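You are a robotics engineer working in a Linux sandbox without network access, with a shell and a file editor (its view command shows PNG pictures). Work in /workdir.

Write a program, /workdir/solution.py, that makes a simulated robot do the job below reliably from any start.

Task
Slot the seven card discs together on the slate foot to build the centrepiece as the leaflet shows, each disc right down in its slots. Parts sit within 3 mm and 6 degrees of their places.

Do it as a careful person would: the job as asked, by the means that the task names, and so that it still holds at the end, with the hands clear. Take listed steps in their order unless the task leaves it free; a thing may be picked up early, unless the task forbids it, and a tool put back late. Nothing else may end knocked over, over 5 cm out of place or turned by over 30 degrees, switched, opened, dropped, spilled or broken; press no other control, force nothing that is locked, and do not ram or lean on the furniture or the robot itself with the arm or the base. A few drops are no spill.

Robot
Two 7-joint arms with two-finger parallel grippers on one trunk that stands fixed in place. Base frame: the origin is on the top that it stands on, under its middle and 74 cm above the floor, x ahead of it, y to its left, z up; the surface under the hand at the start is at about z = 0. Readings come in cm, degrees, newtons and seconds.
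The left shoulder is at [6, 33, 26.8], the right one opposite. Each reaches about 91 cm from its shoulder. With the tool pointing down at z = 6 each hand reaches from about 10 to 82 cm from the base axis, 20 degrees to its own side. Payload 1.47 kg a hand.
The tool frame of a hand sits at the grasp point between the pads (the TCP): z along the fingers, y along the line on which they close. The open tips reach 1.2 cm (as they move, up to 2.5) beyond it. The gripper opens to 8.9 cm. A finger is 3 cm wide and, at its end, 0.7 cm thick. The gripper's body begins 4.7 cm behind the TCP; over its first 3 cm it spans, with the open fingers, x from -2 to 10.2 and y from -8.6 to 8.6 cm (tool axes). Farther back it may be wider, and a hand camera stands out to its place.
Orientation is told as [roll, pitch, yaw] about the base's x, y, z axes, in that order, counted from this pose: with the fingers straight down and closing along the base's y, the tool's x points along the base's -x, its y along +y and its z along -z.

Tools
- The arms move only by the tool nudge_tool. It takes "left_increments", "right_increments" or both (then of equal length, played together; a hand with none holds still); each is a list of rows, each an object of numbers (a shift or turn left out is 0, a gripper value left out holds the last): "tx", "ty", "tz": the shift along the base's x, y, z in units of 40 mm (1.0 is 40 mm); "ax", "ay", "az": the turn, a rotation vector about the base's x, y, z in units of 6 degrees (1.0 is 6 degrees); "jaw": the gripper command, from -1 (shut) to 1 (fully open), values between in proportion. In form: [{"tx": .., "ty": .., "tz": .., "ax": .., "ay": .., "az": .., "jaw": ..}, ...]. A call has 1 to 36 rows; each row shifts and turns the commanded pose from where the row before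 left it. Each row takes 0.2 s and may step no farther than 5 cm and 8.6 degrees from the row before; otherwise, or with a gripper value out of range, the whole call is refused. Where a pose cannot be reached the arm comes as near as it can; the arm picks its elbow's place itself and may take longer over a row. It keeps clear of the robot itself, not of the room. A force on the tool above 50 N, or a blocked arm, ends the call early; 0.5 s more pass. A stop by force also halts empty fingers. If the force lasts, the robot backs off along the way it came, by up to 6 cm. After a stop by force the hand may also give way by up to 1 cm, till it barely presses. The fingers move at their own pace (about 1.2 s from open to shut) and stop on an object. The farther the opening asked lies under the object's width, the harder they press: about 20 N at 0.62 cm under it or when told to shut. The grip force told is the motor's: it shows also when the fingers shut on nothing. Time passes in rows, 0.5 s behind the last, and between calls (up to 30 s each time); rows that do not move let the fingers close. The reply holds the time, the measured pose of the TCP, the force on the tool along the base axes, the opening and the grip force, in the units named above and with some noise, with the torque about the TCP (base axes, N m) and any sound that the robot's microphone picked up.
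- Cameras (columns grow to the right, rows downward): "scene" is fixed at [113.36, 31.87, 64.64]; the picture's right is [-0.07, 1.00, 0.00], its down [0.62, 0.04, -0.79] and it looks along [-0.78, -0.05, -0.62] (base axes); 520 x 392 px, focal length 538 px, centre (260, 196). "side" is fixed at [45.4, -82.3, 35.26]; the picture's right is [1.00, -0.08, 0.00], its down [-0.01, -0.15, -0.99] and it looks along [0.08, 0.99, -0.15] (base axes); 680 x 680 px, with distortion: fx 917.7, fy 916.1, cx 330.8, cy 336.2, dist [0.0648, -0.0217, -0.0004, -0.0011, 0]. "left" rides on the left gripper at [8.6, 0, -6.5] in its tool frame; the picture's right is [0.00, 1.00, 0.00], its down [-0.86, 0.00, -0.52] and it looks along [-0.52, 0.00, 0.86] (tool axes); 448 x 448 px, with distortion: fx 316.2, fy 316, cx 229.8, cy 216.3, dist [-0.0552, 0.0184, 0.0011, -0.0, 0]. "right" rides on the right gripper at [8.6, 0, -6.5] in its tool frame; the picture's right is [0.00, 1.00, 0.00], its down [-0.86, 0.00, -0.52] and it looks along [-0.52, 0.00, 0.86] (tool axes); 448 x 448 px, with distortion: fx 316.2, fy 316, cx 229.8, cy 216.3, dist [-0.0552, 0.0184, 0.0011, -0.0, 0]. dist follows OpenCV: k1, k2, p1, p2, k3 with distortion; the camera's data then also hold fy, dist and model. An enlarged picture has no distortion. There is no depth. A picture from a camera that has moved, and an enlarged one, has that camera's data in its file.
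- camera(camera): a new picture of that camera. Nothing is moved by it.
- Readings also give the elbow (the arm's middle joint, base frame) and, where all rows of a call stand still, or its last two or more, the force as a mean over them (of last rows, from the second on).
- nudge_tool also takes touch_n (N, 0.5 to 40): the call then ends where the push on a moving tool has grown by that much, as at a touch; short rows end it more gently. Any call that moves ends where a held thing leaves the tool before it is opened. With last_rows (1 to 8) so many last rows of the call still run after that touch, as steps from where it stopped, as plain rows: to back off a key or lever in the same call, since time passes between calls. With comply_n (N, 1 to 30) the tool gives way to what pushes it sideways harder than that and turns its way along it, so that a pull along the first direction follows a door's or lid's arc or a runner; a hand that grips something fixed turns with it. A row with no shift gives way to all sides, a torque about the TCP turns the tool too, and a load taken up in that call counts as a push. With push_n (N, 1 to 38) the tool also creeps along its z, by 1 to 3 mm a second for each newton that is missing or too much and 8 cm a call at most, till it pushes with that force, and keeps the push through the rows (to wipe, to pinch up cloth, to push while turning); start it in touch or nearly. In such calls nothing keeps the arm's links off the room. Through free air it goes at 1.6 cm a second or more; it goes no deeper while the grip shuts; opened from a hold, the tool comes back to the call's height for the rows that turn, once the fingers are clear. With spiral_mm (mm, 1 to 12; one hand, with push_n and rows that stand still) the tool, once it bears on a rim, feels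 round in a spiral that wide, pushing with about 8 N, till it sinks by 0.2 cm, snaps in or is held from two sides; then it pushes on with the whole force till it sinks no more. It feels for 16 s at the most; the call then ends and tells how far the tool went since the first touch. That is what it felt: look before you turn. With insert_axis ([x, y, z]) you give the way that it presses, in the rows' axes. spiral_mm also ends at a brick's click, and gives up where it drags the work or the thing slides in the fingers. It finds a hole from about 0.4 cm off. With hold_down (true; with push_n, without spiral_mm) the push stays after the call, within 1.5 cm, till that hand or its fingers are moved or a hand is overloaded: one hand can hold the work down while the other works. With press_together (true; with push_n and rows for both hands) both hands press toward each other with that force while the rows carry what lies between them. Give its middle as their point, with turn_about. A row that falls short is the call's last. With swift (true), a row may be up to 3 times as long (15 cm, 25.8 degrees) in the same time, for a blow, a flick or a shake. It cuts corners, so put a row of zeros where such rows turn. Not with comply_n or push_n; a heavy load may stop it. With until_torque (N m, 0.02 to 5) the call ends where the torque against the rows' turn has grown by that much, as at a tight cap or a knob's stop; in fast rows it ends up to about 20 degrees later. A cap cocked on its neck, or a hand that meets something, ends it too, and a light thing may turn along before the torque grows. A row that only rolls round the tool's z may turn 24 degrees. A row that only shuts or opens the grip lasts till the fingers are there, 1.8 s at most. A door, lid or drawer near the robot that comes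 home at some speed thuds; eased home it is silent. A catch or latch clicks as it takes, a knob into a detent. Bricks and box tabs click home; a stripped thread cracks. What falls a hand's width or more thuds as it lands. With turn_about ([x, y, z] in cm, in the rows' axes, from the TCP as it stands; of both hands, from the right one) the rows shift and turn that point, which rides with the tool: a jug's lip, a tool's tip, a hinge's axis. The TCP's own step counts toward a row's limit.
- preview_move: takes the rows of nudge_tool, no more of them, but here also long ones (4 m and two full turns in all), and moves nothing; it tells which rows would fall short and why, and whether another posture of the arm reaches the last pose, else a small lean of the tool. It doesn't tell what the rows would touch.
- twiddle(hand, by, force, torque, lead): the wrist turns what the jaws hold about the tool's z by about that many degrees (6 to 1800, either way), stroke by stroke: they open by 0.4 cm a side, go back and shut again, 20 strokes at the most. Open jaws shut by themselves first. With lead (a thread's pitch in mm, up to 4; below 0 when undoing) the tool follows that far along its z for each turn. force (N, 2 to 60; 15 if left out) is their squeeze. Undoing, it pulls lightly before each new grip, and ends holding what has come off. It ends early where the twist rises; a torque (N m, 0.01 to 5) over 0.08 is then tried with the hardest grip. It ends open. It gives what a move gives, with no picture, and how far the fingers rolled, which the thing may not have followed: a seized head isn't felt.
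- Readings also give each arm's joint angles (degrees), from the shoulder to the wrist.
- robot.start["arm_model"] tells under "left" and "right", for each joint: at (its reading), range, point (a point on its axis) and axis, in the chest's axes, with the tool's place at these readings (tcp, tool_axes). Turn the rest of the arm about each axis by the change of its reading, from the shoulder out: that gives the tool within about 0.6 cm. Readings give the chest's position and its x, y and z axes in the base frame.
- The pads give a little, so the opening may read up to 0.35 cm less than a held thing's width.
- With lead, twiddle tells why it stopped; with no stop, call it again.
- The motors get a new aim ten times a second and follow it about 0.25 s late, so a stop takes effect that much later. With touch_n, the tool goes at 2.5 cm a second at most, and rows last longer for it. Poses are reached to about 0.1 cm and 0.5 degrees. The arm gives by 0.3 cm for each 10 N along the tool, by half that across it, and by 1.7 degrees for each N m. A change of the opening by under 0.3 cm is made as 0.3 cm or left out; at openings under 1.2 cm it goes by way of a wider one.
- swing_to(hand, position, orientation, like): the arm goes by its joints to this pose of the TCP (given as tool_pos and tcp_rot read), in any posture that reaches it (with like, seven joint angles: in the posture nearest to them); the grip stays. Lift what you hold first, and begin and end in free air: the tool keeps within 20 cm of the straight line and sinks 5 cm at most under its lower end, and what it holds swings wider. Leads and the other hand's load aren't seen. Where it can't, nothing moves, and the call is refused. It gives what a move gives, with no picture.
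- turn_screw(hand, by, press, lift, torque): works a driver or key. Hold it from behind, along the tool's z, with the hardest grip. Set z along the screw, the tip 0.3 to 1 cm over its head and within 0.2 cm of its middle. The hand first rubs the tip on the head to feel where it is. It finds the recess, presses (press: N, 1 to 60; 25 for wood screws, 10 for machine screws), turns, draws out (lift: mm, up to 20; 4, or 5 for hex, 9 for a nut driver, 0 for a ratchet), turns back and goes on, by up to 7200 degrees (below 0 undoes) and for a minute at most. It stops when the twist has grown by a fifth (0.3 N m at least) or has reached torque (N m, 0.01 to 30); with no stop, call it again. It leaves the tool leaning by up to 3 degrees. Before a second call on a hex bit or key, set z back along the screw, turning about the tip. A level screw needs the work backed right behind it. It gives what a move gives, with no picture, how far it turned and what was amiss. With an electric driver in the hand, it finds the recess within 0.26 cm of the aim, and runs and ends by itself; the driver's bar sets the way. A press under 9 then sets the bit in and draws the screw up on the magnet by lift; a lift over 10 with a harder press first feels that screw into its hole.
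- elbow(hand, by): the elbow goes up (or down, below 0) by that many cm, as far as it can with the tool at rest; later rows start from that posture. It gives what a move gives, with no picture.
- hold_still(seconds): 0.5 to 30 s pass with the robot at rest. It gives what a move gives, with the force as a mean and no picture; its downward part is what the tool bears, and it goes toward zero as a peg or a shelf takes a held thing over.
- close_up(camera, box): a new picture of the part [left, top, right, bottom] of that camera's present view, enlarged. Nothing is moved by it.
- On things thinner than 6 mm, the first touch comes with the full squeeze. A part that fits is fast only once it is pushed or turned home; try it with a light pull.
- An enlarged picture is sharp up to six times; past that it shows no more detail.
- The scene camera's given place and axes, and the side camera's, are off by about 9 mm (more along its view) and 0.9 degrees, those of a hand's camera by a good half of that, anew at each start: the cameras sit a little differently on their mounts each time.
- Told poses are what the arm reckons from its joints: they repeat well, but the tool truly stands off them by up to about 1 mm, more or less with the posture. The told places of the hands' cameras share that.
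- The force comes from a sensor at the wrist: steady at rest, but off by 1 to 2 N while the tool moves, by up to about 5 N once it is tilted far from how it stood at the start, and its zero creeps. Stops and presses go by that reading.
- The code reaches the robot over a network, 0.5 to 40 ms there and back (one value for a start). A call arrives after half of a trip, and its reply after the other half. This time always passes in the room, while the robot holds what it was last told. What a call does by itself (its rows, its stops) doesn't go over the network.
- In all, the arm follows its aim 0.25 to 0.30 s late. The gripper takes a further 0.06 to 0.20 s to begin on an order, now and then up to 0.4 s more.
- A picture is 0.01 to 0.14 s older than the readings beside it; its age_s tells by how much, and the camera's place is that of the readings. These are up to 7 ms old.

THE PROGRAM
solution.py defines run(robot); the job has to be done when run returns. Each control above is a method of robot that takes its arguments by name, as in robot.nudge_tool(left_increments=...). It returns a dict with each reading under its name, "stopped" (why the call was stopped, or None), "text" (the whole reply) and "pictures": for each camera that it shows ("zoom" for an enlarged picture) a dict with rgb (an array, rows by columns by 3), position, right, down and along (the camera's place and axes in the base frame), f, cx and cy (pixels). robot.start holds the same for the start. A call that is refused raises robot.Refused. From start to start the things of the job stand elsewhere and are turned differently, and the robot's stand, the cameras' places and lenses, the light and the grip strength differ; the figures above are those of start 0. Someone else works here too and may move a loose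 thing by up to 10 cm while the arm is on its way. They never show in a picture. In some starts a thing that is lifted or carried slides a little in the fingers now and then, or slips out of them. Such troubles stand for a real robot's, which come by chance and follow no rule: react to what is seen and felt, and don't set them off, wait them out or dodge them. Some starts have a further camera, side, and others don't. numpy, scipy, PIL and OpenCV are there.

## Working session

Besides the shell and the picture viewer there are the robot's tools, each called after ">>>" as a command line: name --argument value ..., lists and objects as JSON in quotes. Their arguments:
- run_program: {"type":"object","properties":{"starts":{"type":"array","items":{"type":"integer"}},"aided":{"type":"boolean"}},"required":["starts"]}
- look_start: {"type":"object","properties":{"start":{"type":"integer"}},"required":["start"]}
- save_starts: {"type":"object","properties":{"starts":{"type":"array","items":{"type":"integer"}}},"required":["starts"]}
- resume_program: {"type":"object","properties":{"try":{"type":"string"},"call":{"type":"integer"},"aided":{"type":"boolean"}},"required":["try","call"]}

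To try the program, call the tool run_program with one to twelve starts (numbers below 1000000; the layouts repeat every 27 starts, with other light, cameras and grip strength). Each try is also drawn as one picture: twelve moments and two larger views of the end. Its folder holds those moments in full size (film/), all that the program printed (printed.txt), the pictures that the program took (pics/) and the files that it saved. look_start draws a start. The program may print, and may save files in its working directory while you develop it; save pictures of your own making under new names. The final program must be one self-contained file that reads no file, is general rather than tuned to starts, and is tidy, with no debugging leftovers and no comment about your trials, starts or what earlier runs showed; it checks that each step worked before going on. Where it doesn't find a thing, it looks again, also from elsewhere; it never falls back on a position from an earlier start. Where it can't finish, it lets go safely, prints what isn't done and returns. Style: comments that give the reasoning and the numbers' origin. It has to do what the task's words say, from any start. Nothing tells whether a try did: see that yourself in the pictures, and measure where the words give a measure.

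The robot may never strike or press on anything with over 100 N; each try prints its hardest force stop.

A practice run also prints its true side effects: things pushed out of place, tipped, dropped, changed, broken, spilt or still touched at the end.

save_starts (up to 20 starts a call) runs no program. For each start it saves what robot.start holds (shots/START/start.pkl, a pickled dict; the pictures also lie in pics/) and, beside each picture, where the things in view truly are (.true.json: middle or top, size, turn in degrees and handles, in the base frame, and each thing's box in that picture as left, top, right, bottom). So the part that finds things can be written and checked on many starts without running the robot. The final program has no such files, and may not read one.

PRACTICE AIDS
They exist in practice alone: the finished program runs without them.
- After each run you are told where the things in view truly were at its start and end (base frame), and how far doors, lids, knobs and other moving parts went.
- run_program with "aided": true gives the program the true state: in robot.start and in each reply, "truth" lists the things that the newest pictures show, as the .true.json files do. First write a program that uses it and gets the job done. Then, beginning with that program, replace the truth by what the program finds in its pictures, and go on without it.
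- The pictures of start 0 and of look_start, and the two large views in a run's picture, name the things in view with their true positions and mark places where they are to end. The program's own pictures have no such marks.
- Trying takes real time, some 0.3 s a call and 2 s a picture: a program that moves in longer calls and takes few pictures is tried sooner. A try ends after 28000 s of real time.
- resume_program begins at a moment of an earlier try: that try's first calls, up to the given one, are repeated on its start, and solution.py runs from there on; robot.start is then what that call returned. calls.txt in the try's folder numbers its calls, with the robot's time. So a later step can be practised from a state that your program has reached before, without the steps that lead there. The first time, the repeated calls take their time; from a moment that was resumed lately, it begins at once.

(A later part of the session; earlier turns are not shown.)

```bash
cd /workdir; cat src/d_fit.py src/e_plan.py
```

```text
# ---------------------------------------------------------------- fitting shapes to pictures

class View:
    """A picture, freed of lens distortion, with its camera (x right, y down, z along the view)."""

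    def __init__(self, picture):
        self.f, self.centre = picture["f"], np.array([picture["cx"], picture["cy"]])
        self.rgb = np.ascontiguousarray(picture["rgb"], np.uint8)
        if "dist" in picture:
            lens = [np.array([[self.f, 0, self.centre[0] - 0.5], [0, fy, self.centre[1] - 0.5], [0, 0, 1]])
                    for fy in (picture["fy"], self.f)]
            self.rgb = cv2.undistort(self.rgb, lens[0], np.array(picture["dist"], float), None, lens[1])
        self.size = np.array(self.rgb.shape[1::-1])
        self.camera = np.eye(4)
        self.camera[:3, :3] = Rotation.from_matrix(np.c_[picture["right"], picture["down"], picture["along"]]).as_matrix()
        self.camera[:3, 3] = picture["position"]
        self.in_front = []          # (plate, pose) of things that only hide others, like the fingers
        # The square root evens out edges in shadow and in light.
        self.smooth = cv2.GaussianBlur(16 * np.sqrt(self.rgb.astype(np.float32) + 12), (0, 0), 0.9)
        self.slopes = [cv2.Sobel(self.smooth, cv2.CV_32F, dx, 1 - dx, scale=1 / 8) for dx in (1, 0)]
        self.steepness = np.sqrt(np.sum(self.slopes[0] ** 2 + self.slopes[1] ** 2, 2)) + 1e-6
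        self.grain = max(0.4, float(np.median(self.steepness)))     # most pixels lie on no edge

    def project(self, points):
        q = carry(inv(self.camera), points)
        return self.centre - 0.5 + self.f * q[..., :2] / np.maximum(q[..., 2:], 1e-3)

    def rays(self, pixels):
        return unit(np.c_[(pixels + 0.5 - self.centre) / self.f, np.ones(len(pixels))] @ self.camera[:3, :3].T)

    def inside(self, pixels, margin=3):
        return np.all((pixels >= margin) & (pixels < self.size - 1 - margin), axis=-1)

    def shadow(self, points):
        """The mask of the pixels that a convex body with these corners covers."""
        mask = np.zeros(self.rgb.shape[:2], np.uint8)
        points = points[carry(inv(self.camera), points)[:, 2] > 1]
        if len(points):
            cv2.fillConvexPoly(mask, cv2.convexHull(np.rint(self.project(points)).astype(np.int32)), 1)
        return mask

    def blank(self, spheres):
        """Note which pixels are open: those off the border that show no finger and none of the robot's spheres."""
        self.open = np.pad(np.ones(self.size[::-1] - 2, np.uint8), 1)
        depths = carry(inv(self.camera), spheres[:, :3])[:, 2]
        for pixel, depth, radius in zip(self.project(spheres[:, :3]), depths, spheres[:, 3]):
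            if depth > radius + 1:
                cv2.circle(self.open, np.rint(pixel).astype(int), round(self.f * radius / depth), 0, -1)
        for plate, T in self.in_front:
            self.open &= 1 - self.shadow(carry(T, plate.points))

    def pixels_per_cm(self, point):
        return self.f / np.linalg.norm(point - self.camera[:3, 3])

    def edges(self, plate, T, others=()):
        """Points of a plate's edges that show here (plate's frame), and their normals in the picture."""
        eye = self.camera[:3, 3]
        index = np.flatnonzero(plate.showing(carry(inv(T), eye)))
        index = index[self.inside(self.project(carry(T, plate.points[index])))]
        for other, where in [(plate, T), *others, *self.in_front]:
            index = index[~other.hides(carry(inv(where), eye), carry(inv(where) @ T, plate.points[index]))]
        points = plate.points[index]
        along = self.project(carry(T, points + 0.01 * plate.directions[index])) - self.project(carry(T, points))
        # An edge that points at the camera shrinks to nothing and has no normal.
        long_enough = np.linalg.norm(along, axis=1) > 0.002 * self.pixels_per_cm(T[:3, 3])
        return points[long_enough], unit(along[long_enough])[:, ::-1] * [1, -1]

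    def certainty(self, steepness):
        """0 for a change of colour that grain could make, rising to 1 for a clear edge."""
        return np.clip((steepness - 1.6 * self.grain) / (2 + 2 * self.grain), 0, 1)

    def nearest_edge(self, pixels, normals, reach):
        """Distance along each normal to the likeliest edge, and that edge's certainty."""
        if not len(pixels):
            return np.zeros(0), np.zeros(0)
        grid = (pixels[:, None, None] + np.arange(-reach - 2, reach + 3)[:, None, None] * normals[:, None, None]
                + np.arange(-1, 2)[:, None] * (normals[:, ::-1] * [1, -1])[:, None, None]).astype(np.float32)
        colours = cv2.remap(self.smooth, grid.reshape(len(pixels), -1, 2), None, cv2.INTER_LINEAR,
                            borderMode=cv2.BORDER_REPLICATE).reshape(*grid.shape[:3], 3).mean(2)
        g = np.linalg.norm(colours[:, 2:] - colours[:, :-2], axis=2) / 2
        before, here, after = g[:, :-2], g[:, 1:-1], g[:, 2:]
        offsets = np.arange(-reach, reach + 1) + 0.5 * (before - after) / np.minimum(before - 2 * here + after, -1e-6)
        weight = np.where((here >= before) & (here > after), self.certainty(here), 0)
        best = np.argmax(weight * np.exp(-1.5 * np.minimum(np.abs(offsets) / reach, 3) ** 2), axis=1)
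        rows = np.arange(len(pixels))
        return np.where(weight[rows, best] > 0, offsets[rows, best], 0), weight[rows, best]

    def edge_maps(self, tolerance):
        """For eight directions, how much of such an edge lies within so many pixels."""
        size = 2 * int(tolerance / 2) + 1
        maps = []
        for a in np.arange(8) * math.pi / 8:
            g = np.linalg.norm(self.slopes[0] * math.cos(a) + self.slopes[1] * math.sin(a), axis=2)
            g = cv2.dilate(cv2.blur(self.certainty(g) * (g / self.steepness) ** 8, (3, 3)), np.ones((size, size)))
            maps.append(cv2.GaussianBlur(g, (0, 0), max(0.5, tolerance / 2)))
        return np.array(maps)


class Fit:
    """Lays a model on pictures.

    layout(x) gives the model as a list of (plate, pose) for parameters x that are within about
    `spread` of zero.  `others` only hide parts of it.  cameras(x), if given, moves the views too.
    """

    def __init__(self, views, layout, spread, others=(), cameras=None):
        self.views, self.layout, self.others, self.cameras = views, layout, list(others), cameras
        self.spread = np.array(spread, float)
        self.x = np.zeros(len(spread))

    def parts(self, x):
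        if self.cameras:
            for view, camera in zip(self.views, self.cameras(x)):
                view.camera = camera
        return self.layout(x)

    def linearise(self):
        """The model's edge points in all views, and how their pixels move with the parameters."""
        parts = self.parts(self.x)
        groups = [(k, i, *view.edges(plate, T, parts[:i] + parts[i + 1:] + self.others))
                  for k, view in enumerate(self.views) for i, (plate, T) in enumerate(parts)]

        def pixels(x):
            poses = [T for _, T in self.parts(x)]
            return np.vstack([self.views[k].project(carry(poses[i], points)) for k, i, points, _ in groups])

        moved = np.stack([pixels(self.x + d) for d in np.diag(self.spread / 1000)], axis=-1)
        self.pixels = pixels(self.x)
        self.slope = (moved - self.pixels[..., None]) * 1000
        self.points, self.normals = (np.vstack([g[j] for g in groups]) for j in (2, 3))
        self.view_of, self.part_of = (np.concatenate([np.full(len(g[2]), g[j]) for g in groups]) for j in (0, 1))
        self.across = np.einsum("ni,nij->nj", self.normals, self.slope)

    def search(self, share=1.0, beam=12):
        """Try the whole range of the parameters, coarse to fine, keeping the best few at each scale."""
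        self.linearise()
        if len(self.pixels) < 10:
            return self
        some = slice(None, None, 1 + len(self.pixels) // 400)
        pixels, slope, view_of = self.pixels[some], self.slope[some] * share, self.view_of[some]
        direction = np.rint(np.arctan2(*self.normals[some].T[::-1]) * 8 / math.pi).astype(int) % 8
        # Step along the combinations of parameters that move the edges independently, each by a like number of pixels.
        _, gain, axes = np.linalg.svd(self.across * share / math.sqrt(len(self.across)), full_matrices=False)
        gain, reach = np.maximum(gain, 1e-6), np.abs(axes).sum(1)
        step = 1.5
        while np.prod(2 * np.rint(gain * reach / step) + 1) > 30000:
            step *= 2
        tries, counts = np.zeros((1, len(self.x))), np.rint(gain * reach / step)
        while step > 1:
            around = np.array(list(itertools.product(*(np.arange(-c, c + 1) for c in counts)))) * step / gain @ axes
            tries = np.unique((tries[:, None] + around).reshape(-1, len(self.x)).round(6), axis=0)
            tries = tries[np.abs(tries).max(1) <= max(1.15, np.abs(tries).max(1).min())]
            score = np.zeros(len(tries))
            for k, view in enumerate(self.views):
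                own, maps = view_of == k, view.edge_maps(1.3 * step)
                for rows in np.array_split(np.arange(len(tries)), 1 + len(tries) // 2000):
                    at = np.clip(pixels[own] + np.moveaxis(slope[own] @ tries[rows].T, -1, 0) + 0.5, 0, view.size - 1).astype(int)
                    score[rows] += maps[direction[own], at[..., 1], at[..., 0]].sum(1)
            tries = tries[np.argsort(-score)[:beam]]
            step /= 2
            counts = np.minimum(np.rint(gain * reach / step), 1)
        self.x = self.x + tries[0] * share * self.spread
        return self

    def match(self, reach):
        self.linearise()
        self.offsets, self.weights = np.zeros((2, len(self.pixels)))
        for k, view in enumerate(self.views):
            own = self.view_of == k
            self.offsets[own], self.weights[own] = view.nearest_edge(self.pixels[own], self.normals[own], reach)
        self.hits = (self.weights > 0.1) & (np.abs(self.offsets) < 1.3)

    def refine(self, reaches=(5, 4, 3, 2, 2)):
        """Robust least squares on the distances to the nearest edges."""
        for reach in reaches:
            self.match(reach)
            step = np.zeros(len(self.x))
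            for _ in range(6):
                # Far misses belong to other edges and count for little.
                w = self.weights / (1 + ((self.across @ step - self.offsets) / (reach / 2.5)) ** 2) ** 2
                normal = (self.across.T * w) @ self.across + np.eye(len(step))
                step = np.linalg.solve(normal, (self.across.T * w) @ self.offsets - self.x / self.spread)
            self.x = self.x + step * self.spread
        self.match(2)
        return self

    def support(self, part=None, view=None):
        """The share of the showing edge points that lie on an edge of the picture."""
        own = (self.part_of == part if part is not None else True) & (self.view_of == view if view is not None else True)
        own = np.broadcast_to(own, self.weights.shape)
        return np.sum(self.hits & own) / max(own.sum(), 20)

    def least_support(self):
        return min(self.support(view=k) for k in range(len(self.views)))

    def tally(self):
        """Edge points that are in the pictures, less those that are not: it tells one outline from another."""
        return 2 * self.hits.sum() - len(self.hits)


# ---------------------------------------------------------------- ways through free air

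def room(poses, spheres, solids):
    """The least gap to the table and the solids of spheres that ride through the poses."""
    centres = np.array([carry(T, spheres[:, :3]) for T in poses])
    return np.min(np.minimum(centres[..., 2], distance(centres, solids)) - spheres[:, 3])


def above(T, solids):
    """The lowest pose over T from which a hand with a disc can swing away."""
    hand = np.array([*PALM_BALLS, LOAD_BALL])
    return next(far for far in (pose(z=rise) @ T for rise in itertools.count(3)) if room([far], hand, solids) > 2.8)


def glide(*poses):
    """Poses about 1 cm and 5 degrees apart along straight moves through the given ones."""
    found = []
    for a, b in zip(poses, poses[1:]):
        step = np.r_[b[:3, 3] - a[:3, 3], rotvec(b @ inv(a))]
        for share in np.linspace(0, 1, 2 + int(np.abs(step / (1, 1, 1, 5, 5, 5)).max())):
            found.append(pose(*a[:3, 3]) @ twist(share * step) @ pose(*-a[:3, 3]) @ a)
    return found


def circles(spheres):
    """Points round the outlines of spheres as seen from above."""
    spheres = np.reshape(spheres, (-1, 1, 4))
    return np.reshape(spheres[..., :2] + spheres[..., 3:] * ring(1, 12)[:, ::2], (-1, 2))


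def hull(points):
    return points[ConvexHull(points).vertices]


def outside(points, area):
    """How far points lie, as seen from above, beyond the sides of a convex area."""
    return (points[..., :2] @ area.equations[:, :2].T + area.equations[:, 2]).max(-1)


def shrunk(points, margin, inner):
    """The corners of the convex area round the points, drawn in by a margin; `inner` stays inside it."""
    return HalfspaceIntersection(ConvexHull(points).equations + (0, 0, margin), inner).intersections


# A hand swings to `far`, comes straight down to `near` and goes on to `work`.
Stroke = namedtuple("Stroke", "cost work near far at_work at_far", defaults=[np.inf] + 5 * [None])


class Planner:
    """Picks postures for one arm, and ways between them, that keep clear of all that is known."""

    def __init__(self, arm, solids, spheres, area, floor, comfort, failed):
        self.arm, self.solids, self.spheres, self.area, self.floor = arm, solids, spheres, area, floor
        self.comfort = comfort      # a swing that passes closer than this to anything costs more
        self.failed = failed        # poses at which this hand's work has come to nothing
        self.top = corners(solids)[:, 2].max() if solids else 0.0

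    def clearance(self, q, at_work=False):
        """Each posture's least gap to the table, the things, the other arm, the trunk and itself.

        A hand at work is left to a closer check against the table and the things.
        """
        arm = self.arm
        centres = arm.centres(q)
        own = (arm.link >= 2) & ~(at_work & (np.arange(len(arm.link)) == len(arm.link) - 1))
        points, radii = centres[:, own], arm.radii[own]
        gaps = points[..., 2] - self.floor * (arm.link[own] >= 4)
        low = points[..., 2] - radii < self.top + 6
        gaps[low] = np.minimum(gaps[low], distance(points[low], self.solids))
        gaps[:, at_work & (arm.link[own] == 7)] = np.inf
        apart = cdist(points.reshape(-1, 3), self.spheres[:, :3]) - self.spheres[:, 3]
        gaps = np.minimum(gaps, apart.min(1).reshape(gaps.shape))
        far, near = arm.link >= 5, arm.link <= 2
        folded = np.linalg.norm(centres[:, far, None] - centres[:, None, near], axis=3) - arm.radii[near]
        return np.minimum((gaps - radii).min(1), (folded.min(2) - arm.radii[far]).min(1))

    def overhang(self, q):
        """How far each posture sticks out of the area that is known to be free of walls; below 0 if it stays inside."""
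        return (outside(self.arm.centres(q), self.area) + self.arm.radii)[:, self.arm.link >= 2].max(1)

    def risk(self, q, at_work=False):
        # The robot stops of its own accord where these spheres come within about 1 cm of its other parts.
        gap, overhang = self.clearance(q, at_work), self.overhang(q)
        tight = np.maximum(5 - gap, 0) ** 2 / 2 + 20 * np.maximum(2.2 - gap, 0)
        return np.where((gap > 1) & (overhang < 0.5), tight + np.maximum(overhang + 3, 0) ** 2 / 2, np.inf)

    def posture(self, T, near=None, at_work=False):
        """The cost of the best posture for a pose of the tool, and that posture."""
        q = self.arm.postures(T)
        if not len(q):
            return np.inf, None
        cost = self.arm.strain(q)
        if near is not None:
            cost = cost + np.abs(q - near).max(1) / 8
        # The least strained ones, and a sample of the rest in case those run into something.
        order = np.argsort(cost)
        some = np.r_[order[:4], order[4::1 + len(q) // 60]]
        cost = cost[some] + self.risk(q[some], at_work)
        return cost.min(), q[some[np.argmin(cost)]]

    def stroke(self, work, opening, solids, standoff=0.0):
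        """The way down to a pose among the solids; its last stretch, `standoff` long, runs along the fingers."""
        near, hand = work @ pose(z=-standoff), hand_balls(opening)
        path = [work, work @ pose(z=-standoff / 2)] + [pose(z=rise) @ near for rise in (0, 1.5, 3, 5, 7, 10, 13)]
        # The parts' places are known to about a millimetre.
        gap = room(path, hand, solids)
        if gap < 0.12:
            return Stroke()
        far = above(near, self.solids)
        cost, at_work = self.posture(work, at_work=True)
        more, at_far = self.posture(far, near=at_work) if cost < np.inf else (np.inf, None)
        if more < np.inf:
            more += self.risk(np.linspace(at_work, at_far, 6)[1:-1], at_work=True).max() / 2
        cost += more + 30 * max(0.5 - gap, 0)
        cost += sum(25 * (np.linalg.norm(work - there) < 1.5) + 10 * (np.linalg.norm(work - there) < 8) for there in self.failed)
        return Stroke(cost, work, near, far, at_work, at_far)

    def swing_cost(self, a, b, margin):
        """The cost of turning all joints evenly from a to b."""
        travel = np.abs(b - a).max()
        q = np.linspace(a, b, 3 + int(travel / 3))
        tool = self.arm.frames(q)[:, 7, :3, 3]
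        # swing_to itself refuses to bow out by 20 cm or to sag by 5.
        bow = np.linalg.norm(tool - np.linspace(tool[0], tool[-1], len(q)), axis=1).max()
        if bow > 15 or tool[:, 2].min() < min(tool[0, 2], tool[-1, 2]) - 3.5:
            return np.inf
        gap, overhang = self.clearance(q), self.overhang(q)
        if gap.min() < margin or overhang.max() > max(overhang[0], 0) + 1:
            return np.inf
        return 1 + travel / 60 + np.sum(np.maximum(self.comfort - gap, 0) ** 2 + np.maximum(overhang + 3, 0) ** 2) / 10

    def stops(self, start, goal, shuffle):
        """Postures that a way may lead through: higher up, and more or less far out from the column."""
        found, column = [], self.arm.shoulder[:2]
        for q, rise, pull in itertools.product((start, goal), (8, 20, 35), (0, 1)):
            T = self.arm.tool(q)
            out = T[:2, 3] - column
            found.append(self.posture(pose(*pull * (36 * unit(out) - out), rise) @ T, near=q)[1])
        found = [q for q in found if q is not None]
        ends = [start, goal] + found
        for _ in range(12 + shuffle):
            a, b = (ends[i] for i in RANDOM.integers(len(ends), size=2))
            found.append(a + (b - a) * RANDOM.uniform(0.3, 0.7) + RANDOM.normal(0, shuffle / 4, 7))
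        return [q for q in found if np.all((q > self.arm.low + 3) & (q < self.arm.high - 3))]

    def way(self, start, goal, refused=()):
        """The postures to swing through, by a cheapest-first search that tests swings only when it must."""
        margin = min(2.0, self.clearance(np.array([start, goal])).min() - 0.3)
        for shuffle in (0, 40, 100):
            nodes = [start, goal] + self.stops(start, goal, shuffle)
            queue, reached = [(0.0, 0.0, True, [0])], set()
            while queue:
                _, cost, tested, path = heapq.heappop(queue)
                here = nodes[path[-1]]
                if path[-1] in reached or (len(path) == 2 and any(np.allclose(here, q, atol=2) for q in refused)):
                    continue
                still = 0 if path[-1] == 1 else 1 + np.abs(goal - here).max() / 60
                if not tested:
                    cost += self.swing_cost(nodes[path[-2]], here, margin)
                    if cost < np.inf:
                        heapq.heappush(queue, (cost + still, cost, True, path))
                elif path[-1] == 1:
                    return [nodes[i] for i in path[1:]]
                else:
                    reached.add(path[-1])
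                    for i in set(range(len(nodes))) - reached:
                        least = (2 - (i == 1)) + (np.abs(nodes[i] - here).max() + np.abs(goal - nodes[i]).max()) / 60
                        heapq.heappush(queue, (cost + least, cost, False, path + [i]))
        raise NoWay("no clear way for the arm")
```

```bash
cd /workdir; cat src/f_body.py
```

```text
# ---------------------------------------------------------------- moving and looking

GAP = 1.8                       # the jaws' opening round a disc's faces: room for 7 mm of error each side
RIM_GAP = 2 * RADIUS + 0.7      # and round its rim: little more, for the tips go forward as the jaws shut
WALL_MARGIN = 4.0               # a wall may stand right at the table's edge, which the pictures place to about 2
# One finger as the hand's camera sees it (tool y, and z from its tip), a little too large; it hides things.
FINGER = Plate([(-0.05, 0.1), (-0.05, -7), (3.8, -7), (2.4, -3.4), (1.6, -3.2), (1.6, -1.1), (0.8, -1.1), (0.8, 0.1)],
               3.4, 2.0)


def other(hand):
    return HANDS[hand == HANDS[0]]


def fingers(tool, opening):
    return [(FINGER, tool @ pose(y=side * opening / 2, z=tip_reach(opening), yaw=side * 90)) for side in (-1, 1)]


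class Hold:
    """A disc in a hand; `place` is its pose in the tool's frame."""

    def __init__(self, hand, disc, place):
        self.hand, self.disc, self.place = hand, disc, place
        self.by_rim = bool(abs(place[1, 1]) < 0.5)
        self.width, self.opening = (2 * RADIUS, RIM_GAP) if self.by_rim else (THICK, GAP)

    def spin(self):
        """Of a disc held by its faces: the turn about the tool's y from the fingers' direction to its top."""
        return math.degrees(math.atan2(self.place[0, 2], self.place[2, 2]))

    def squared(self):
        """The hold once the pads have pushed the disc to their middle and, if they meet its faces, flat."""
        x, _, z = self.place[:3, 3]
        if self.by_rim:
            return Hold(self.hand, self.disc, pose(y=-self.place[1, 3]) @ self.place)
        return Hold(self.hand, self.disc, pose(x, 0, z, spin=self.spin()))


class Body:
    """The robot: its readings, its moves and its cameras."""

    def __init__(self, robot, things):
        self.robot, self.things, self.readings = robot, things, dict(robot.start)
        self.arms = {hand: Arm(robot.start["arm_model"][hand], robot.start["chest position"]) for hand in HANDS}
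        self.lenses = {name: View(picture) for name, picture in robot.start["pictures"].items()}
        self.mounts = {hand: inv(self.tool(hand)) @ self.lenses[hand].camera for hand in HANDS}
        self.camera_errors = {}     # from a hand camera's told pose to its true one, once measured
        self.table_tints = {}       # for each camera, the table's tint in each whole picture
        self.floor = 0.0            # the hands stay above this while a thing's place is unknown
        self.load = None            # the hold on the disc that is being carried
        self.exits = {}             # for a hand that is at work, the pose to draw back to; None for straight up
        self.failed = []            # (hand, pose) of strokes that came to nothing
        arms = np.vstack([self.spheres(hand) for hand in HANDS])
        # No wall stands where the arms are, nor where their shoulders turn.
        self.free = hull(circles(np.vstack([arms, *((*arm.shoulder, 13) for arm in self.arms.values())])))
        self.table = circles([(*arm.shoulder, 5) for arm in self.arms.values()])       # points that span what is known of it
        cameras = [(*lens.camera[:3, 3], 4) for lens in self.lenses.values()]
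        self.fixtures = np.vstack([TRUNK_BALLS, *(ball for ball in cameras if cdist([ball[:3]], arms[:, :3]).min() > 13)])

    def call(self, control, **arguments):
        """Use a control; every reply is checked for a disc that is no longer in the fingers."""
        reply = getattr(self.robot, control)(**arguments)
        self.readings.update(reply)
        if self.load and not self.grips(self.load):
            load, self.load = self.load, None
            raise Astray(load.disc, (self.tool(load.hand) @ load.place)[:3, 3], "has slipped out of the fingers")
        return reply

    def tool(self, hand):
        T = pose(*self.readings[hand + "_tool_pos"])
        T[:3, :3] = Rotation.from_euler("xyz", self.readings[hand + "_tcp_rot"], degrees=True).as_matrix()
        return T @ DOWN

    def joints(self, hand):
        return np.array(self.readings[hand + "_joint angles"], float)

    def opening(self, hand):
        return self.readings[hand + "_gripper_width"]

    def spheres(self, hand, last_link=7):
        arm = self.arms[hand]
        return np.c_[arm.centres(self.joints(hand))[0], arm.radii][arm.link <= last_link]

    def known(self):
        return [thing for thing in self.things if thing.T is not None]

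    def solids(self, without=None):
        return [solid for thing in self.known() for solid in thing.solids(without=without)]

    def plates(self, without=None):
        return [plate for thing in self.known() for plate in thing.plates(without)]

    # The jaws

    def jaws(self, hand, opening):
        self.call("nudge_tool", **{hand + "_increments": [{"jaw": 2 * opening / FULL_OPENING - 1}]})
        self.arms[hand].cover(max(opening, GAP))

    def grips(self, hold):
        """Whether the fingers press on something of the disc's size."""
        least, most = (hold.width - 0.35, hold.width + 0.2) if hold.by_rim else (THICK / 2, 2 * THICK)
        return least < self.opening(hold.hand) < most and self.readings[hold.hand + "_grip_force"] > 2

    def pinch(self, hold):
        """Shut the jaws on a disc; edge to edge they are only asked for their least step, 0.3, under its width."""
        self.jaws(hold.hand, hold.width - 0.3 if hold.by_rim else 0)
        if not self.grips(hold):
            self.call("hold_still", seconds=0.5)        # the gripper now and then begins late
        if not self.grips(hold):
            print("   pinch", self.opening(hold.hand), self.readings[hold.hand + "_grip_force"])  #D
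            self.jaws(hold.hand, hold.opening)
            raise Trouble(f"the fingers did not close on the {hold.disc.colour} disc")

    def let_go(self):
        load, self.load = self.load, None
        self.jaws(load.hand, load.opening)
        return load

    # Straight moves, close to the work

    def move(self, hand, T, step=2.5, rest=0, **options):
        """Go straight to T; returns why the move was stopped, if it was."""
        here = self.tool(hand)
        shift, turning = T[:3, 3] - here[:3, 3], rotvec(T @ inv(here))
        count = max(1, math.ceil(np.linalg.norm(shift) / step), math.ceil(np.linalg.norm(turning) / 6))
        row = dict(zip(("tx", "ty", "tz", "ax", "ay", "az"), (np.r_[shift / 4, turning / 6] / count).tolist()))
        rows = [row] * count + [{"tx": 0.0}] * rest
        stopped = self.call("nudge_tool", **{hand + "_increments": rows}, **options)["stopped"]
        if stopped and "on something outside" in stopped:
            raise Bump(f"the {hand} arm was stopped on its way: {stopped}")
        return stopped

    def lift(self, hand, rise, **options):
        return self.move(hand, pose(z=rise) @ self.tool(hand), **options)

    def settle(self, hand, T, point):
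        """Bring a point of the tool to where it is at T, as closely as the joints' friction lets it."""
        for _ in range(4):
            here = self.tool(hand)
            miss = carry(T, point) - carry(here, point)
            askew = apart(T, here) > 0.4
            if np.linalg.norm(miss[:2]) < 0.05 and abs(miss[2]) < 0.12 and not askew:
                break
            # A joint that comes unstuck overshoots, so a small miss is only made up in part.
            self.move(hand, T if askew or np.linalg.norm(miss) > 0.2 else pose(*0.6 * miss) @ here, rest=2)
        return np.linalg.norm(carry(T, point) - carry(self.tool(hand), point))

    def reach(self, hand, T, point):
        """Go to T with a light touch, where nothing should be in the way."""
        if self.move(hand, T, touch_n=5):
            raise Trouble(f"the {hand} hand touched something on its way")
        if self.settle(hand, T, point) > 0.25:
            raise NoWay(f"the {hand} arm falls short")

    def exit(self, hand):
        return above(self.tool(hand), self.solids()) if self.exits[hand] is None else self.exits[hand]

    def withdraw(self):
        """Draw back any hand that is at work."""
        for hand in list(self.exits):
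            far = self.exit(hand)
            if self.move(hand, far):        # a disc that has just been lost can end a move once more
                self.move(hand, far)
            del self.exits[hand]

    # Swings, through free air

    def planner(self, hand, alone=False):
        """alone: as if the other arm, apart from its column, had already made room, unless it is at work."""
        # Nor does a wall stand where a hand is meant to work, or where the leaflet's reader would sit.
        spots = [(*carry(thing.T, (0, -80, 0)), 20) if isinstance(thing, Leaflet) else (*where[:3, 3], 14)
                 for thing in self.known() if not isinstance(thing, Stray) for where, _ in thing.solids()]
        table = shrunk(self.table, WALL_MARGIN, np.mean([arm.shoulder[:2] for arm in self.arms.values()], 0))
        area = ConvexHull(np.vstack([self.free, table, circles(spots)]))
        spheres = self.spheres(other(hand), 1 if alone and other(hand) not in self.exits else 7)
        if other(hand) in self.exits:
            back = (self.exit(other(hand)) - self.tool(other(hand)))[:3, 3]
            spheres = np.vstack([spheres, spheres[self.arms[other(hand)].link >= 4] + (*back, 0)])
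        # A disc is carried low, so that it would not fall far; an empty hand keeps farther off.
        comfort = 3 if self.load and self.load.hand == hand else 5
        return Planner(self.arms[hand], self.solids(), np.vstack([self.fixtures, spheres]), area, self.floor, comfort,
                       [there for used, there in self.failed if used == hand])

    def swing(self, hand, goal):
        """Go to a posture by a clear way; the way is planned anew wherever the arm did otherwise."""
        arm, refused, way = self.arms[hand], [], []
        for _ in range(14):
            way = way or self.planner(hand).way(self.joints(hand), goal, refused)
            q = way.pop(0)
            T = arm.tool(q)
            orientation = Rotation.from_matrix((T @ DOWN)[:3, :3]).as_euler("xyz", degrees=True)
            try:
                stopped = self.call("swing_to", hand=hand, position=T[:3, 3].tolist(),
                                    orientation=orientation.tolist(), like=q.tolist())["stopped"]
            except self.robot.Refused:
                refused, way = refused + [q], []
                if sum(np.array_equal(q, goal) for q in refused) > 2:
                    break
                continue
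            if stopped and "left the tool" not in stopped:
                raise Bump(f"the {hand} arm was stopped on its way: {stopped}")
            if not way and not stopped:
                return
            if stopped or np.abs(self.joints(hand) - q).max() > 8:
                way = []
        raise NoWay(f"the {hand} arm found no way")

    def make_room(self, hand, postures):
        """Move the other arm aside if it is close to any of these postures."""
        idle, arm = self.arms[other(hand)], self.arms[hand]
        used, radii = arm.centres(postures).reshape(-1, 3), np.tile(arm.radii, len(postures))
        movable = idle.link >= 2

        def crowding(q):
            gaps = (cdist(idle.centres(q)[0, movable], used) - radii).min(1) - idle.radii[movable]
            wanted = np.where(idle.link[movable] > 2, 10, 5)
            return np.max(np.maximum(wanted - gaps, 0) ** 2 / 2 + 20 * np.maximum(2.5 - gaps, 0))

        now = self.joints(other(hand))
        if crowding(now) < 3 or other(hand) in self.exits:
            return
        # Resting postures, with the hand high and pointing down.  While the upper arm stands about upright,
        # joints 1 and 3 can turn against each other, which swings the shoulder's bulge out of the way.
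        rests = np.array([(idle.mirror * bearing - twisted, back, twisted, 85 - back, 0, 95, 0)
                          for bearing in range(-105, 106, 15) for back in (-5, -20) for twisted in range(-90, 91, 30)], float)
        rests = rests[np.all((rests > idle.low + 10) & (rests < idle.high - 10), axis=1)]
        planner = self.planner(other(hand))
        costs = planner.risk(rests) + [crowding(q) + planner.overhang(np.linspace(now, q, 7)).max(initial=0) for q in rests]
        costs += np.abs(rests[:, 2]) / 45 + np.abs(rests - now)[:, :6].max(1) / 60
        for best in np.argsort(costs)[:4]:
            if costs[best] < crowding(now):
                with contextlib.suppress(NoWay):
                    return self.swing(other(hand), rests[best])

    def go(self, hand, posture, then=()):
        """Swing to a posture, with room for the postures that are to follow it."""
        self.make_room(hand, np.vstack([np.linspace(self.joints(hand), posture, 6), *then]))
        self.swing(hand, posture)

    def begin(self, hand, stroke, then=()):
        """Swing to the top of a stroke."""
        if stroke.cost == np.inf:
            raise NoWay(f"the {hand} hand cannot work there")
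        self.go(hand, stroke.at_far, [stroke.at_work, *then])
        self.exits[hand] = None

    def visit(self, choices, near=None):
        """Go to the handiest of several (penalty, hand, pose); returns that hand."""
        planners, options = {hand: self.planner(hand, alone=True) for hand in HANDS}, []
        for penalty, hand, T in sorted(choices, key=lambda choice: choice[0]):
            if len(options) >= 3 and penalty > options[2][0]:
                break
            cost, q = planners[hand].posture(T, self.joints(hand) if near is None else near)
            if cost < np.inf:
                options = sorted(options + [(penalty + cost, hand, q)], key=lambda option: option[0])
        for _, hand, q in options[:3]:
            try:
                self.go(hand, q)
                return hand
            except NoWay:
                pass
        raise NoWay("no hand can get to a place to look from")

    # Pictures

    def look(self, camera, points=None, still=False):
        """A picture of the present view, enlarged to just take in these points."""
        lens, box = self.lenses[camera], None
        if camera in HANDS:
            if not still:
                self.call("hold_still", seconds=0.5)        # the arm trails its aim, the picture the readings
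            lens.camera = self.tool(camera) @ self.mounts[camera]
        if points is not None:
            pixels = lens.project(points)
            low, high = np.clip([pixels.min(0) - 10, pixels.max(0) + 10], 0, lens.size)
            if np.all(high - low > 20) and np.all(high - low < 0.9 * lens.size):
                box = [*np.floor(low).astype(int).tolist(), *np.ceil(high).astype(int).tolist()]
        if box:
            view = View(self.call("close_up", camera=camera, box=box)["pictures"]["zoom"])
        else:
            view = View(self.call("camera", camera=camera)["pictures"][camera])
        if camera in HANDS:
            view.camera = view.camera @ self.camera_errors.get(camera, np.eye(4))
            view.in_front = fingers(self.tool(camera), self.opening(camera))
        standing = [self.spheres(hand, 4 if hand == camera else 7) for hand in HANDS]
        view.blank(np.vstack([TRUNK_BALLS, *standing]))
        # Colours are judged against the table's, which only whole pictures show enough of.
        seen = self.table_tints.setdefault(camera, [])
        if not box:
            seen.append(table_tint(view))
        view.balance = np.median(seen or [table_tint(view)], 0)
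        if not box:
            self.table = hull(np.vstack([self.table, table_spots(view)]))
        return view
```

```bash
cd /workdir; cat src/g_find.py src/h_measure.py
```

```text
# ---------------------------------------------------------------- finding things by their colours

# Each material's ln(red / green), ln(green / blue) and ln(green), less those of the teal table top
# in the same picture, and their scatter; measured over many cameras and lights.
PAINTS = {"table": ((0.04, 0.00, 0.0), (0.05, 0.035, 0.4)),
          "wood": ((0.49, 0.29, 0.0), (0.08, 0.10, 0.25)),
          "slate": ((0.27, -0.03, -0.35), (0.04, 0.03, 0.22)),
          "brass": ((0.48, 0.75, -0.7), (0.08, 0.18, 0.5)),
          "paper": ((0.31, 0.06, 0.4), (0.05, 0.04, 0.3)),
          "pink": ((0.60, 0.09, -0.1), (0.05, 0.05, 0.3)),
          "grey": ((0.32, 0.06, 0.25), (0.05, 0.06, 0.3)),
          "green": ((0.05, 0.30, 0.1), (0.05, 0.06, 0.3)),
          "gold": ((0.45, 0.58, 0.2), (0.06, 0.08, 0.3))}
CARDS = ("pink", "grey", "green", "gold")


def tint(rgb):
    red, green, blue = np.moveaxis(np.log(np.asarray(rgb, np.float32) + 4), -1, 0)
    return np.stack([red - green, green - blue, green], axis=-1)


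def unlikeness(tints, paint):
    middle, scatter = PAINTS[paint]
    return np.sum(((tints - middle) / scatter) ** 2, axis=-1)


def table_tint(view):
    """The tint of the table: that of the most teal fifth of the open pixels that are not nearly black."""
    tints = tint(cv2.GaussianBlur(view.rgb, (0, 0), 0.8))[view.open >= view.open.max()]
    tints = tints[tints[:, 2] >= min(3.5, np.median(tints[:, 2]))]
    redness = tints[:, 0] - 0.6 * tints[:, 1]
    # The limits are the table's under the strongest colour casts, in case little of it shows.
    return np.clip(np.median(tints[redness <= np.percentile(redness, 20)], 0), (-0.45, -0.22, 4.0), (-0.17, 0.06, 5.2))


def balanced(view):
    return tint(cv2.GaussianBlur(view.rgb, (0, 0), 0.8)) - view.balance


def bare_table(view):
    """The mask of the pixels that surely show the table: the sky in the window is of its hue, but brighter."""
    tints = balanced(view)
    bare = (unlikeness(tints, "table") < 6.8) & (tints[..., 2] < 0.45)
    return cv2.erode(bare.astype(np.uint8) * view.open, np.ones((7, 7)))


def table_spots(view):
    """Places where a picture shows the table, drawn 6% towards the camera to allow for its errors."""
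    rays, eye = view.rays(np.argwhere(cv2.erode(bare_table(view), np.ones((3, 3))))[::7, ::-1]), view.camera[:3, 3]
    rays = rays[rays[:, 2] < -0.3]
    return (eye - 0.94 * rays * eye[2] / rays[:, 2:])[:, :2]


class Glance:
    """A whole picture, sorted by material."""

    def __init__(self, view):
        self.view, tints = view, balanced(view)
        like = {paint: 1 / (1 + (unlikeness(tints, paint) / 9) ** 3) for paint in PAINTS}
        table, wood = like["table"], like["wood"]
        card = np.max([like[paint] for paint in CARDS], 0)
        dark = np.clip(3 * (cv2.blur(tints[..., 2], (61, 61)) - tints[..., 2]), 0, 1) * (1 - table)
        # The brown floor passes for wood or brass, but lies outside the table's outline.
        top = cv2.erode((table > 0.7).astype(np.uint8) * view.open, np.ones((5, 5)))
        if top.any():
            cv2.fillConvexPoly(top, cv2.convexHull(cv2.findNonZero(top)), 1)
        top = cv2.dilate(top, np.ones((9, 9)))
        # What each kind of spot gains or loses by what is seen there.  Bare table round a thing
        # proves little by itself, so it gains little.
        gains = {"table": 1.3 * table - 0.8,
                 "board": top * np.maximum(2 * wood, 0.9 * card) - table - 0.6,
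                 "card": 1.2 * np.maximum(card, wood) - table - 0.5,
                 "slate": 2 * top * np.maximum(like["slate"], like["brass"] / 2) - table - 0.7,
                 "brass": 3 * top * cv2.dilate(like["brass"], np.ones((5, 5))) - table - 1,
                 "paper": 1.5 * like["paper"] * (1 - dark) - 2 * table - 0.6,
                 "print": 3 * dark - 2 * table - 1}
        self.gains = {kind: (gain * view.open).astype(np.float32) for kind, gain in gains.items()}

    def score(self, spots, places):
        """How well a thing's spots fit this picture, for each of the places (x, y, yaw)."""
        view, total = self.view, np.zeros(len(places), np.float32)
        eye, axes = view.camera[:3, 3], view.camera[:3, :3].astype(np.float32)
        turns = turn(2, places[:, 2]).astype(np.float32)
        away = (np.c_[places[:, :2], 0 * places[:, 0]] - eye).astype(np.float32)
        away_own = np.einsum("nji,nj->ni", turns, away)
        origin, to_camera = away @ axes, np.einsum("ji,njk->nik", axes, turns)
        for kind, point, normal in spots:
            q = origin + to_camera @ point
            pixels = (view.centre + view.f * q[:, :2] / np.maximum(q[:, 2:], 1e-3)).clip(0, view.size - 1).astype(int)
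            facing = -(away_own + point) @ normal / np.maximum(q[:, 2], 1e-3)
            total += self.gains[kind][pixels[:, 1], pixels[:, 0]] * np.clip(4 * facing - 0.3, 0, 1)
        # A near picture counts for more than a far one.
        return total / len(spots) * np.minimum(view.f / np.linalg.norm(away, axis=1) / 6, 2)


def spots_of(thing):
    """Sample spots on and round a thing: (kind, point, the side from which it shows)."""
    up, spots = (0, 0, 1), []
    circle = turn(2, np.arange(15, 360, 30))[:, :, 0]
    if isinstance(thing, Leaflet):
        def panel(foot, x, s):
            slope = np.array([0, LEAFLET_RIDGE - foot, LEAFLET_TOP])
            return (x, foot, 0) + s * unit(slope), (0, np.sign(foot) * slope[2], abs(slope[1]))

        spots += [("paper", *panel(LEAFLET_FRONT, x, s)) for x in (-20, -7, 7, 20) for s in (1, 13.5, 28.5)]
        spots += [("paper", *panel(LEAFLET_FRONT, x, 6.3)) for x in (-9, 4.5, 19.5)]
        spots += [("paper", *panel(LEAFLET_BACK, x, s)) for x in (-20, 0, 20) for s in (4, 25)]
        # The dark round plan at the lower right, and the foot drawn at the upper left.
        spots += [("print", *panel(LEAFLET_FRONT, 12.5 + 3.5 * x, 6.3 + 3.5 * s)) for x, s, _ in circle[::2]]
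        spots += [("print", *panel(LEAFLET_FRONT, x, 18)) for x in (-17, -13)]
        spots += [("table", (x, LEAFLET_FRONT - 2, 0), (0, -1, 0.6)) for x in range(-20, 21, 8)]
        spots += [("table", (x, y, 0), (x, 0, 12)) for x in (-23.5, 23.5) for y in (-8, -2, 6)]
        spots += [("table", (x, LEAFLET_BACK + 2.5, 0), (0, 1, 0.3)) for x in (-16, 0, 16)]
    elif isinstance(thing, Rack):
        end = thing.length / 2
        spots += [("board", (x, y, RACK_TOP), up) for x in (-2.9, 0, 2.9) for y in np.linspace(0.7 - end, end - 0.7, 7)]
        spots += [("table", (x, y, 0), (x, 0, 2)) for x in (-5, 5) for y in np.linspace(1 - end, end - 1, 5)]
        spots += [("table", (x, side * (end + 1.8), 0), (0, side, 0.6)) for x in (-2.5, 0, 2.5) for side in (-1, 1)]
    else:
        spots += [("slate", (5.2 * x, 5.2 * y, FOOT_TOP), (x, y, 1 if thing.discs() else 4)) for x, y, _ in circle]
        spots += [("table", (7.6 * x, 7.6 * y, 0), (x, y, 1)) for x, y, _ in circle]
        if len(thing.discs()) < 3:
            spots += [("brass", (x, y, FOOT_TOP + 1.5), up) for x in (-2.7, 0, 2.7) for y in PAIR]
    for disc, x, side in itertools.product(thing.discs(), (-2.2, 2.2), (-1, 1)):
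        spots.append(("card", carry(disc.place, (x, 0, 1.2)), side * disc.place[:3, 1]))
    return [(kind, np.float32(point), np.float32(unit(np.array(side, float)))) for kind, point, side in spots]


def doubt(places, refuted):
    """How often a close look near each place has been in vain."""
    return sum(np.linalg.norm(places[:, :2] - T[:2, 3], axis=1) < 4 for T in refuted)


def likeliest(thing, glances, places, count=1, middle=None, refuted=()):
    """The best (score, pose) of a thing among the places (x, y, yaw), each polished, none close to another.

    Of places that no picture shows, those nearest to `middle` come first.
    """
    spots = spots_of(thing)

    def scores(some):
        total, doubts = sum(glance.score(spots, some) for glance in glances), doubt(some, refuted)
        total = np.minimum(total, total * 0.4 ** doubts) - doubts / 4
        return total if middle is None else total - np.hypot(*(some[:, :2] - middle).T) / 2000

    found, rough = [], scores(places)
    while len(found) < count and len(places):
        starts = places[np.argsort(-rough)[:5]]
        for step in (1.0, 0.5):
            starts = (starts[:, None] + np.array(list(itertools.product((-1, 0, 1), repeat=3))) * (step, step, 5 * step)).reshape(-1, 3)
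            fine = scores(starts)
            starts = starts[np.argsort(-fine)[:5]]
        found.append((fine.max(), pose(*starts[0, :2], 0, starts[0, 2])))
        far = np.hypot(*(places[:, :2] - starts[0, :2]).T) > 8
        places, rough = places[far], rough[far]
    return sorted(found, key=lambda entry: -entry[0])


def places_in(low, high, step, yaws):
    return np.stack(np.meshgrid(np.arange(low[0], high[0], step), np.arange(low[1], high[1], step), yaws), -1).reshape(-1, 3)


class Trace:
    """Where a picture shows a card's colour that the known things do not account for: 1 if so, -1 if not."""

    def __init__(self, view, colour, things, table):
        self.view, tints = view, balanced(view)
        unlike = {paint: unlikeness(tints, paint) for paint in PAINTS}
        # The floor beside the table is as brown as the racks, and the leaflet has discs printed on it.
        unlike["paper"] = unlike[colour]
        rival, covered = np.minimum(np.minimum(unlike["table"], unlike["wood"]), 36), np.zeros(view.open.shape, bool)
        for T, half, paint in (solid for thing in things for solid in thing.painted_solids()):
            mask = view.shadow(corners([(T, np.add(half, 0.2))])) > 0
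            rival, covered = np.where(mask, np.minimum(rival, unlike[paint]), rival), covered | mask
        gain = np.tanh((rival - unlike[colour]) / 6)
        # Walls pass for grey card and the floor for gold, so what shows beyond the table counts for nothing.
        rays, eye = view.rays(np.argwhere(np.ones(gain.shape))[:, ::-1]), view.camera[:3, 3]
        beyond = outside(eye - rays * eye[2] / np.minimum(rays[:, 2:], -0.01), ConvexHull(table)).reshape(gain.shape) > 1
        # Where a known thing shows, the disc may still lie behind it.
        self.gain = np.where(covered, np.maximum(gain, -0.1), gain) * view.open * ~beyond

    def guesses(self, count):
        """Middles and normals of discs that would cover some of the coloured pixels: flat ones, and others."""
        weights = np.maximum(cv2.blur(self.gain, (7, 7)), 1e-2).ravel() ** 3
        rows, columns = np.unravel_index(RANDOM.choice(weights.size, count, p=weights / weights.sum()), self.gain.shape)
        rays = self.view.rays(np.c_[columns, rows])
        flat, eye = RANDOM.random(count) < 0.3, self.view.camera[:3, 3]
        heights = np.where(flat, THICK / 2, RANDOM.exponential(5, count))
        middles = eye + rays * ((heights - eye[2]) / np.minimum(rays[:, 2], -0.1))[:, None]
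        return np.c_[middles, np.where(flat[:, None], (0, 0, 1), unit(RANDOM.normal(size=(count, 3))))]

    def mean(self, points):
        columns, rows = np.moveaxis(np.clip(self.view.project(points) + 0.5, 0, self.view.size - 1).astype(int), -1, 0)
        return self.gain[rows, columns].mean(1)

    def score(self, faces, middles, normals):
        """The gain over each disc's face, by the area that it takes up against a disc that lies flat below."""
        eye = self.view.camera[:3, 3]
        facing = np.abs(np.sum(unit(eye - middles) * normals, 1)) + THICK / RADIUS
        # A patch that goes on all round the disc is too large to be it.
        halo = self.mean(middles[:, None] + ring(RADIUS + 1, 12)[:, ::2] @ self.view.camera[:3, :2].T)
        return (self.mean(faces) - np.maximum(halo, 0)) * facing * (eye[2] / np.maximum(eye[2] - middles[:, 2], 8)) ** 2


def likeliest_disc(traces, solids, refuted=()):
    """The (score, pose but for its spin) of the disc that best explains the traces, by breeding guesses."""
    face = np.vstack([ring(radius, count) for radius, count in ((1.3, 5), (2.4, 10), (3.2, 15))])

    def axes(normals):
        level = unit(np.cross(normals, (1e-3, 2e-3, 1)))
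        return np.stack([level, normals, np.cross(level, normals)], axis=-1)

    def scores(guesses):
        middles, normals = guesses[:, :3], unit(guesses[:, 3:])
        offsets = np.einsum("nij,pj->npi", axes(normals), face)
        seen = sum(trace.score(middles[:, None] + offsets, middles, normals) for trace in traces)
        # It has to rest on something, without being sunk into it.
        body = middles[:, None] + offsets * RADIUS / 3.2
        gap = np.minimum(body[..., 2], distance(body, solids)).min(1)
        return seen * 0.5 ** doubt(middles, refuted) - 0.1 * len(traces) * np.maximum(np.abs(gap) - 0.4, 0)

    guesses = np.vstack([trace.guesses(2400 // len(traces)) for trace in traces])
    for size in np.geomspace(1.2, 0.1, 10):
        best = guesses[np.argsort(-scores(guesses))[:40]]
        steps = RANDOM.normal(size=(20, 40, 6)) * size * (1, 1, 0.6, 0.2, 0.2, 0.2)
        guesses = np.vstack([best, *(best + steps)])
    fine = scores(guesses)
    best, T = guesses[np.argmax(fine)], np.eye(4)
    T[:3] = np.c_[axes(unit(best[3:])), best[:3]]
    return fine.max(), T


# ---------------------------------------------------------------- measuring things

def viewpoint(target, yaw, height, back=0.0, aside=0.0, slant=0.0):
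    """A tool pose over a target, drawn back to its camera's side and slanted that way about the target."""
    return pose(*target, yaw, -slant) @ pose(-back, aside, height) @ DOWN


def around(T, margin):
    """Points round the disc at T."""
    return corners([(T, np.add(DISC_SOLID, margin))])


def locate(thing, T, views, spread, others=()):
    """Fit a thing's place on the table (x, y, z, yaw) to pictures, from T on; returns it and the fit."""
    T = pose(z=-T[2, 3]) @ T
    fit = Fit(views, lambda x: thing.laid_out(T @ pose(*x)), spread, others).search().search(0.25).refine()
    debug("locate " + thing.name, fit, T @ pose(*fit.x))  #D
    return T @ pose(*fit.x), fit


def free_fit(plate, T, views, spread, others=(), reaches=(7, 5, 4, 3, 2, 2), search=False):
    """Fit one plate, free in all six ways; returns its pose and the fit."""
    fit = Fit(views, lambda x: [(plate, T @ twist(x))], spread, others)
    if search:
        fit.search().search(0.25)
    return T @ twist(fit.refine(reaches).x), fit


def loose_fit(plate, T, views, others=()):
    """Fit a disc whose pose is known roughly and whose spin not at all: first its rim, then its slots."""
    T, _ = free_fit(BLANK, T, views, (0.7, 0.7, 0.7, 10, 0.01, 10), others, search=True)
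    spins, score = np.arange(360), np.zeros(360)
    turns = T[:3, :3] @ turn(1, spins)
    for view in views:
        side = np.sign(carry(inv(T), view.camera[:3, 3])[1])
        slots = (np.hypot(*plate.points[:, ::2].T) < RADIUS - 0.15) & (plate.points[:, 1] * side > 0.99 * plate.half)
        pixels, ahead = (view.project(T[:3, 3] + np.einsum("sij,pj->spi", turns, points[slots]))
                         for points in (plate.points, plate.points + 0.01 * plate.directions))
        direction = np.rint(np.arctan2(*np.moveaxis(ahead - pixels, -1, 0)) * -8 / math.pi).astype(int) % 8
        at = np.clip(pixels + 0.5, 0, view.size - 1).astype(int)
        score += (view.edge_maps(2.5)[direction, at[..., 1], at[..., 0]] * view.open[at[..., 1], at[..., 0]]).sum(1)
    fits = []
    for _ in range(4):
        spin = np.argmax(score)
        score[np.abs(wrap(spins - spin)) < 10] = -1
        fits.append(free_fit(plate, T @ pose(spin=spin), views, (0.2, 0.2, 0.2, 2, 2, 2), others))
    print("   spins", [(round(angles(inv(T) @ found)[1]), int(fit.tally())) for found, fit in fits])  #D
    return max(fits, key=lambda found: found[1].tally())


def misfits(view, T, others):
    """How badly the disc at T fits each kind of card, by its tint and by its slots; None if it hardly shows."""
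    eye = view.camera[:3, 3]
    facing = unit(carry(inv(T), eye))[1]
    # Spots on its upper part that miss the slots and the gold disc's heart.
    points = carry(T, [(x, np.sign(facing) * THICK / 2, z) for x in np.linspace(-2.8, 2.8, 15) for z in np.linspace(-1, 2, 7)
                       if 1.7 < math.hypot(x, z) < 3.0 and (z < 1.5 or abs(x) < 1.5)])
    points = points[view.inside(view.project(points))]
    for plate, where in others + view.in_front:
        points = points[~plate.hides(carry(inv(where), eye), carry(inv(where), points))]
    if len(points) < 8 or abs(facing) < 0.15:
        return None
    columns, rows = np.rint(view.project(points)).astype(int).T
    seen = np.median(balanced(view)[rows, columns], 0)
    tallies = {colour: free_fit(DISC[colour], T, [view], (0.2, 0.1, 0.1, 0.5, 3, 1), others)[1].tally() for colour in CARDS}
    print("   card", seen, [round(float(unlikeness(seen, c))) for c in CARDS], [int(tallies[c]) for c in CARDS])  #D
    return {colour: unlikeness(seen, colour) - tallies[colour] / 2 for colour in CARDS}


def in_fingers(view, hold, tool):
    """The hold as the hand's own picture shows it, or as it was if the disc cannot be made out.

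    A disc that is held by its faces shows edge-on, which only tells where its plane is.
    """
    plate, T = hold.disc.plate, tool @ hold.place
    if hold.by_rim:
        found, fit = loose_fit(plate, T, [view])
        found = min((found @ same for same in symmetries(hold.disc.colour)), key=lambda alike: apart(alike, T))
    else:
        fit = Fit([view], lambda x: [(plate, T @ pose(y=x[0]))], [0.15]).search().refine()
        found = T @ pose(y=fit.x[0])
    debug("in fingers", fit, inv(tool) @ found)  #D
    return Hold(hold.hand, hold.disc, inv(tool) @ found) if fit.support() > 0.55 else hold


def in_plane(view, hold, tool, others):
    """The hold as a picture of the disc's face shows it, or None; and whether its slots showed how it is spun.

    Its weight may have slid it down by as much as the fingers overlap it, and turned it a little.
    """
    T, others, found = tool @ hold.place, others + fingers(tool, THICK), []
    for sunk in np.arange(0, 2.6, 0.8):
        start = pose(*sunk * (T[2, 1] * T[:3, 1] - (0, 0, 1))) @ T
        fit = Fit([view], lambda x, start=start: [(BLANK, start @ pose(x[0], 0, x[1]))], (0.9, 0.9), others).search().refine()
        found.append((fit.support(), fit.parts(fit.x)[0][1], fit))
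    share, T, fit = max(found, key=lambda entry: entry[0])
    debug("in plane", fit, inv(tool) @ T, np.round([f[0] for f in found], 2))  #D
    if share < 0.55:
        return None, False
    found = []
    for spin in range(-20, 21, 4):
        fit = Fit([view], lambda x, spin=spin: [(hold.disc.plate, T @ pose(x[0], 0, x[1], spin=spin + x[2]))], (0.05, 0.05, 2), others)
        fit.refine((4, 3, 2, 2))
        slots = np.hypot(*fit.points[:, ::2].T) < RADIUS - 0.08
        found.append((np.sum(fit.hits[slots]) / (np.sum(slots) + 6), fit.parts(fit.x)[0][1], fit))
    share, spun, fit = max(found, key=lambda entry: entry[0])
    debug("in plane slots", fit, inv(tool) @ spun, np.round([f[0] for f in found], 2))  #D
    return Hold(hold.hand, hold.disc, inv(tool) @ (spun if share > 0.55 else T)), share > 0.55
```

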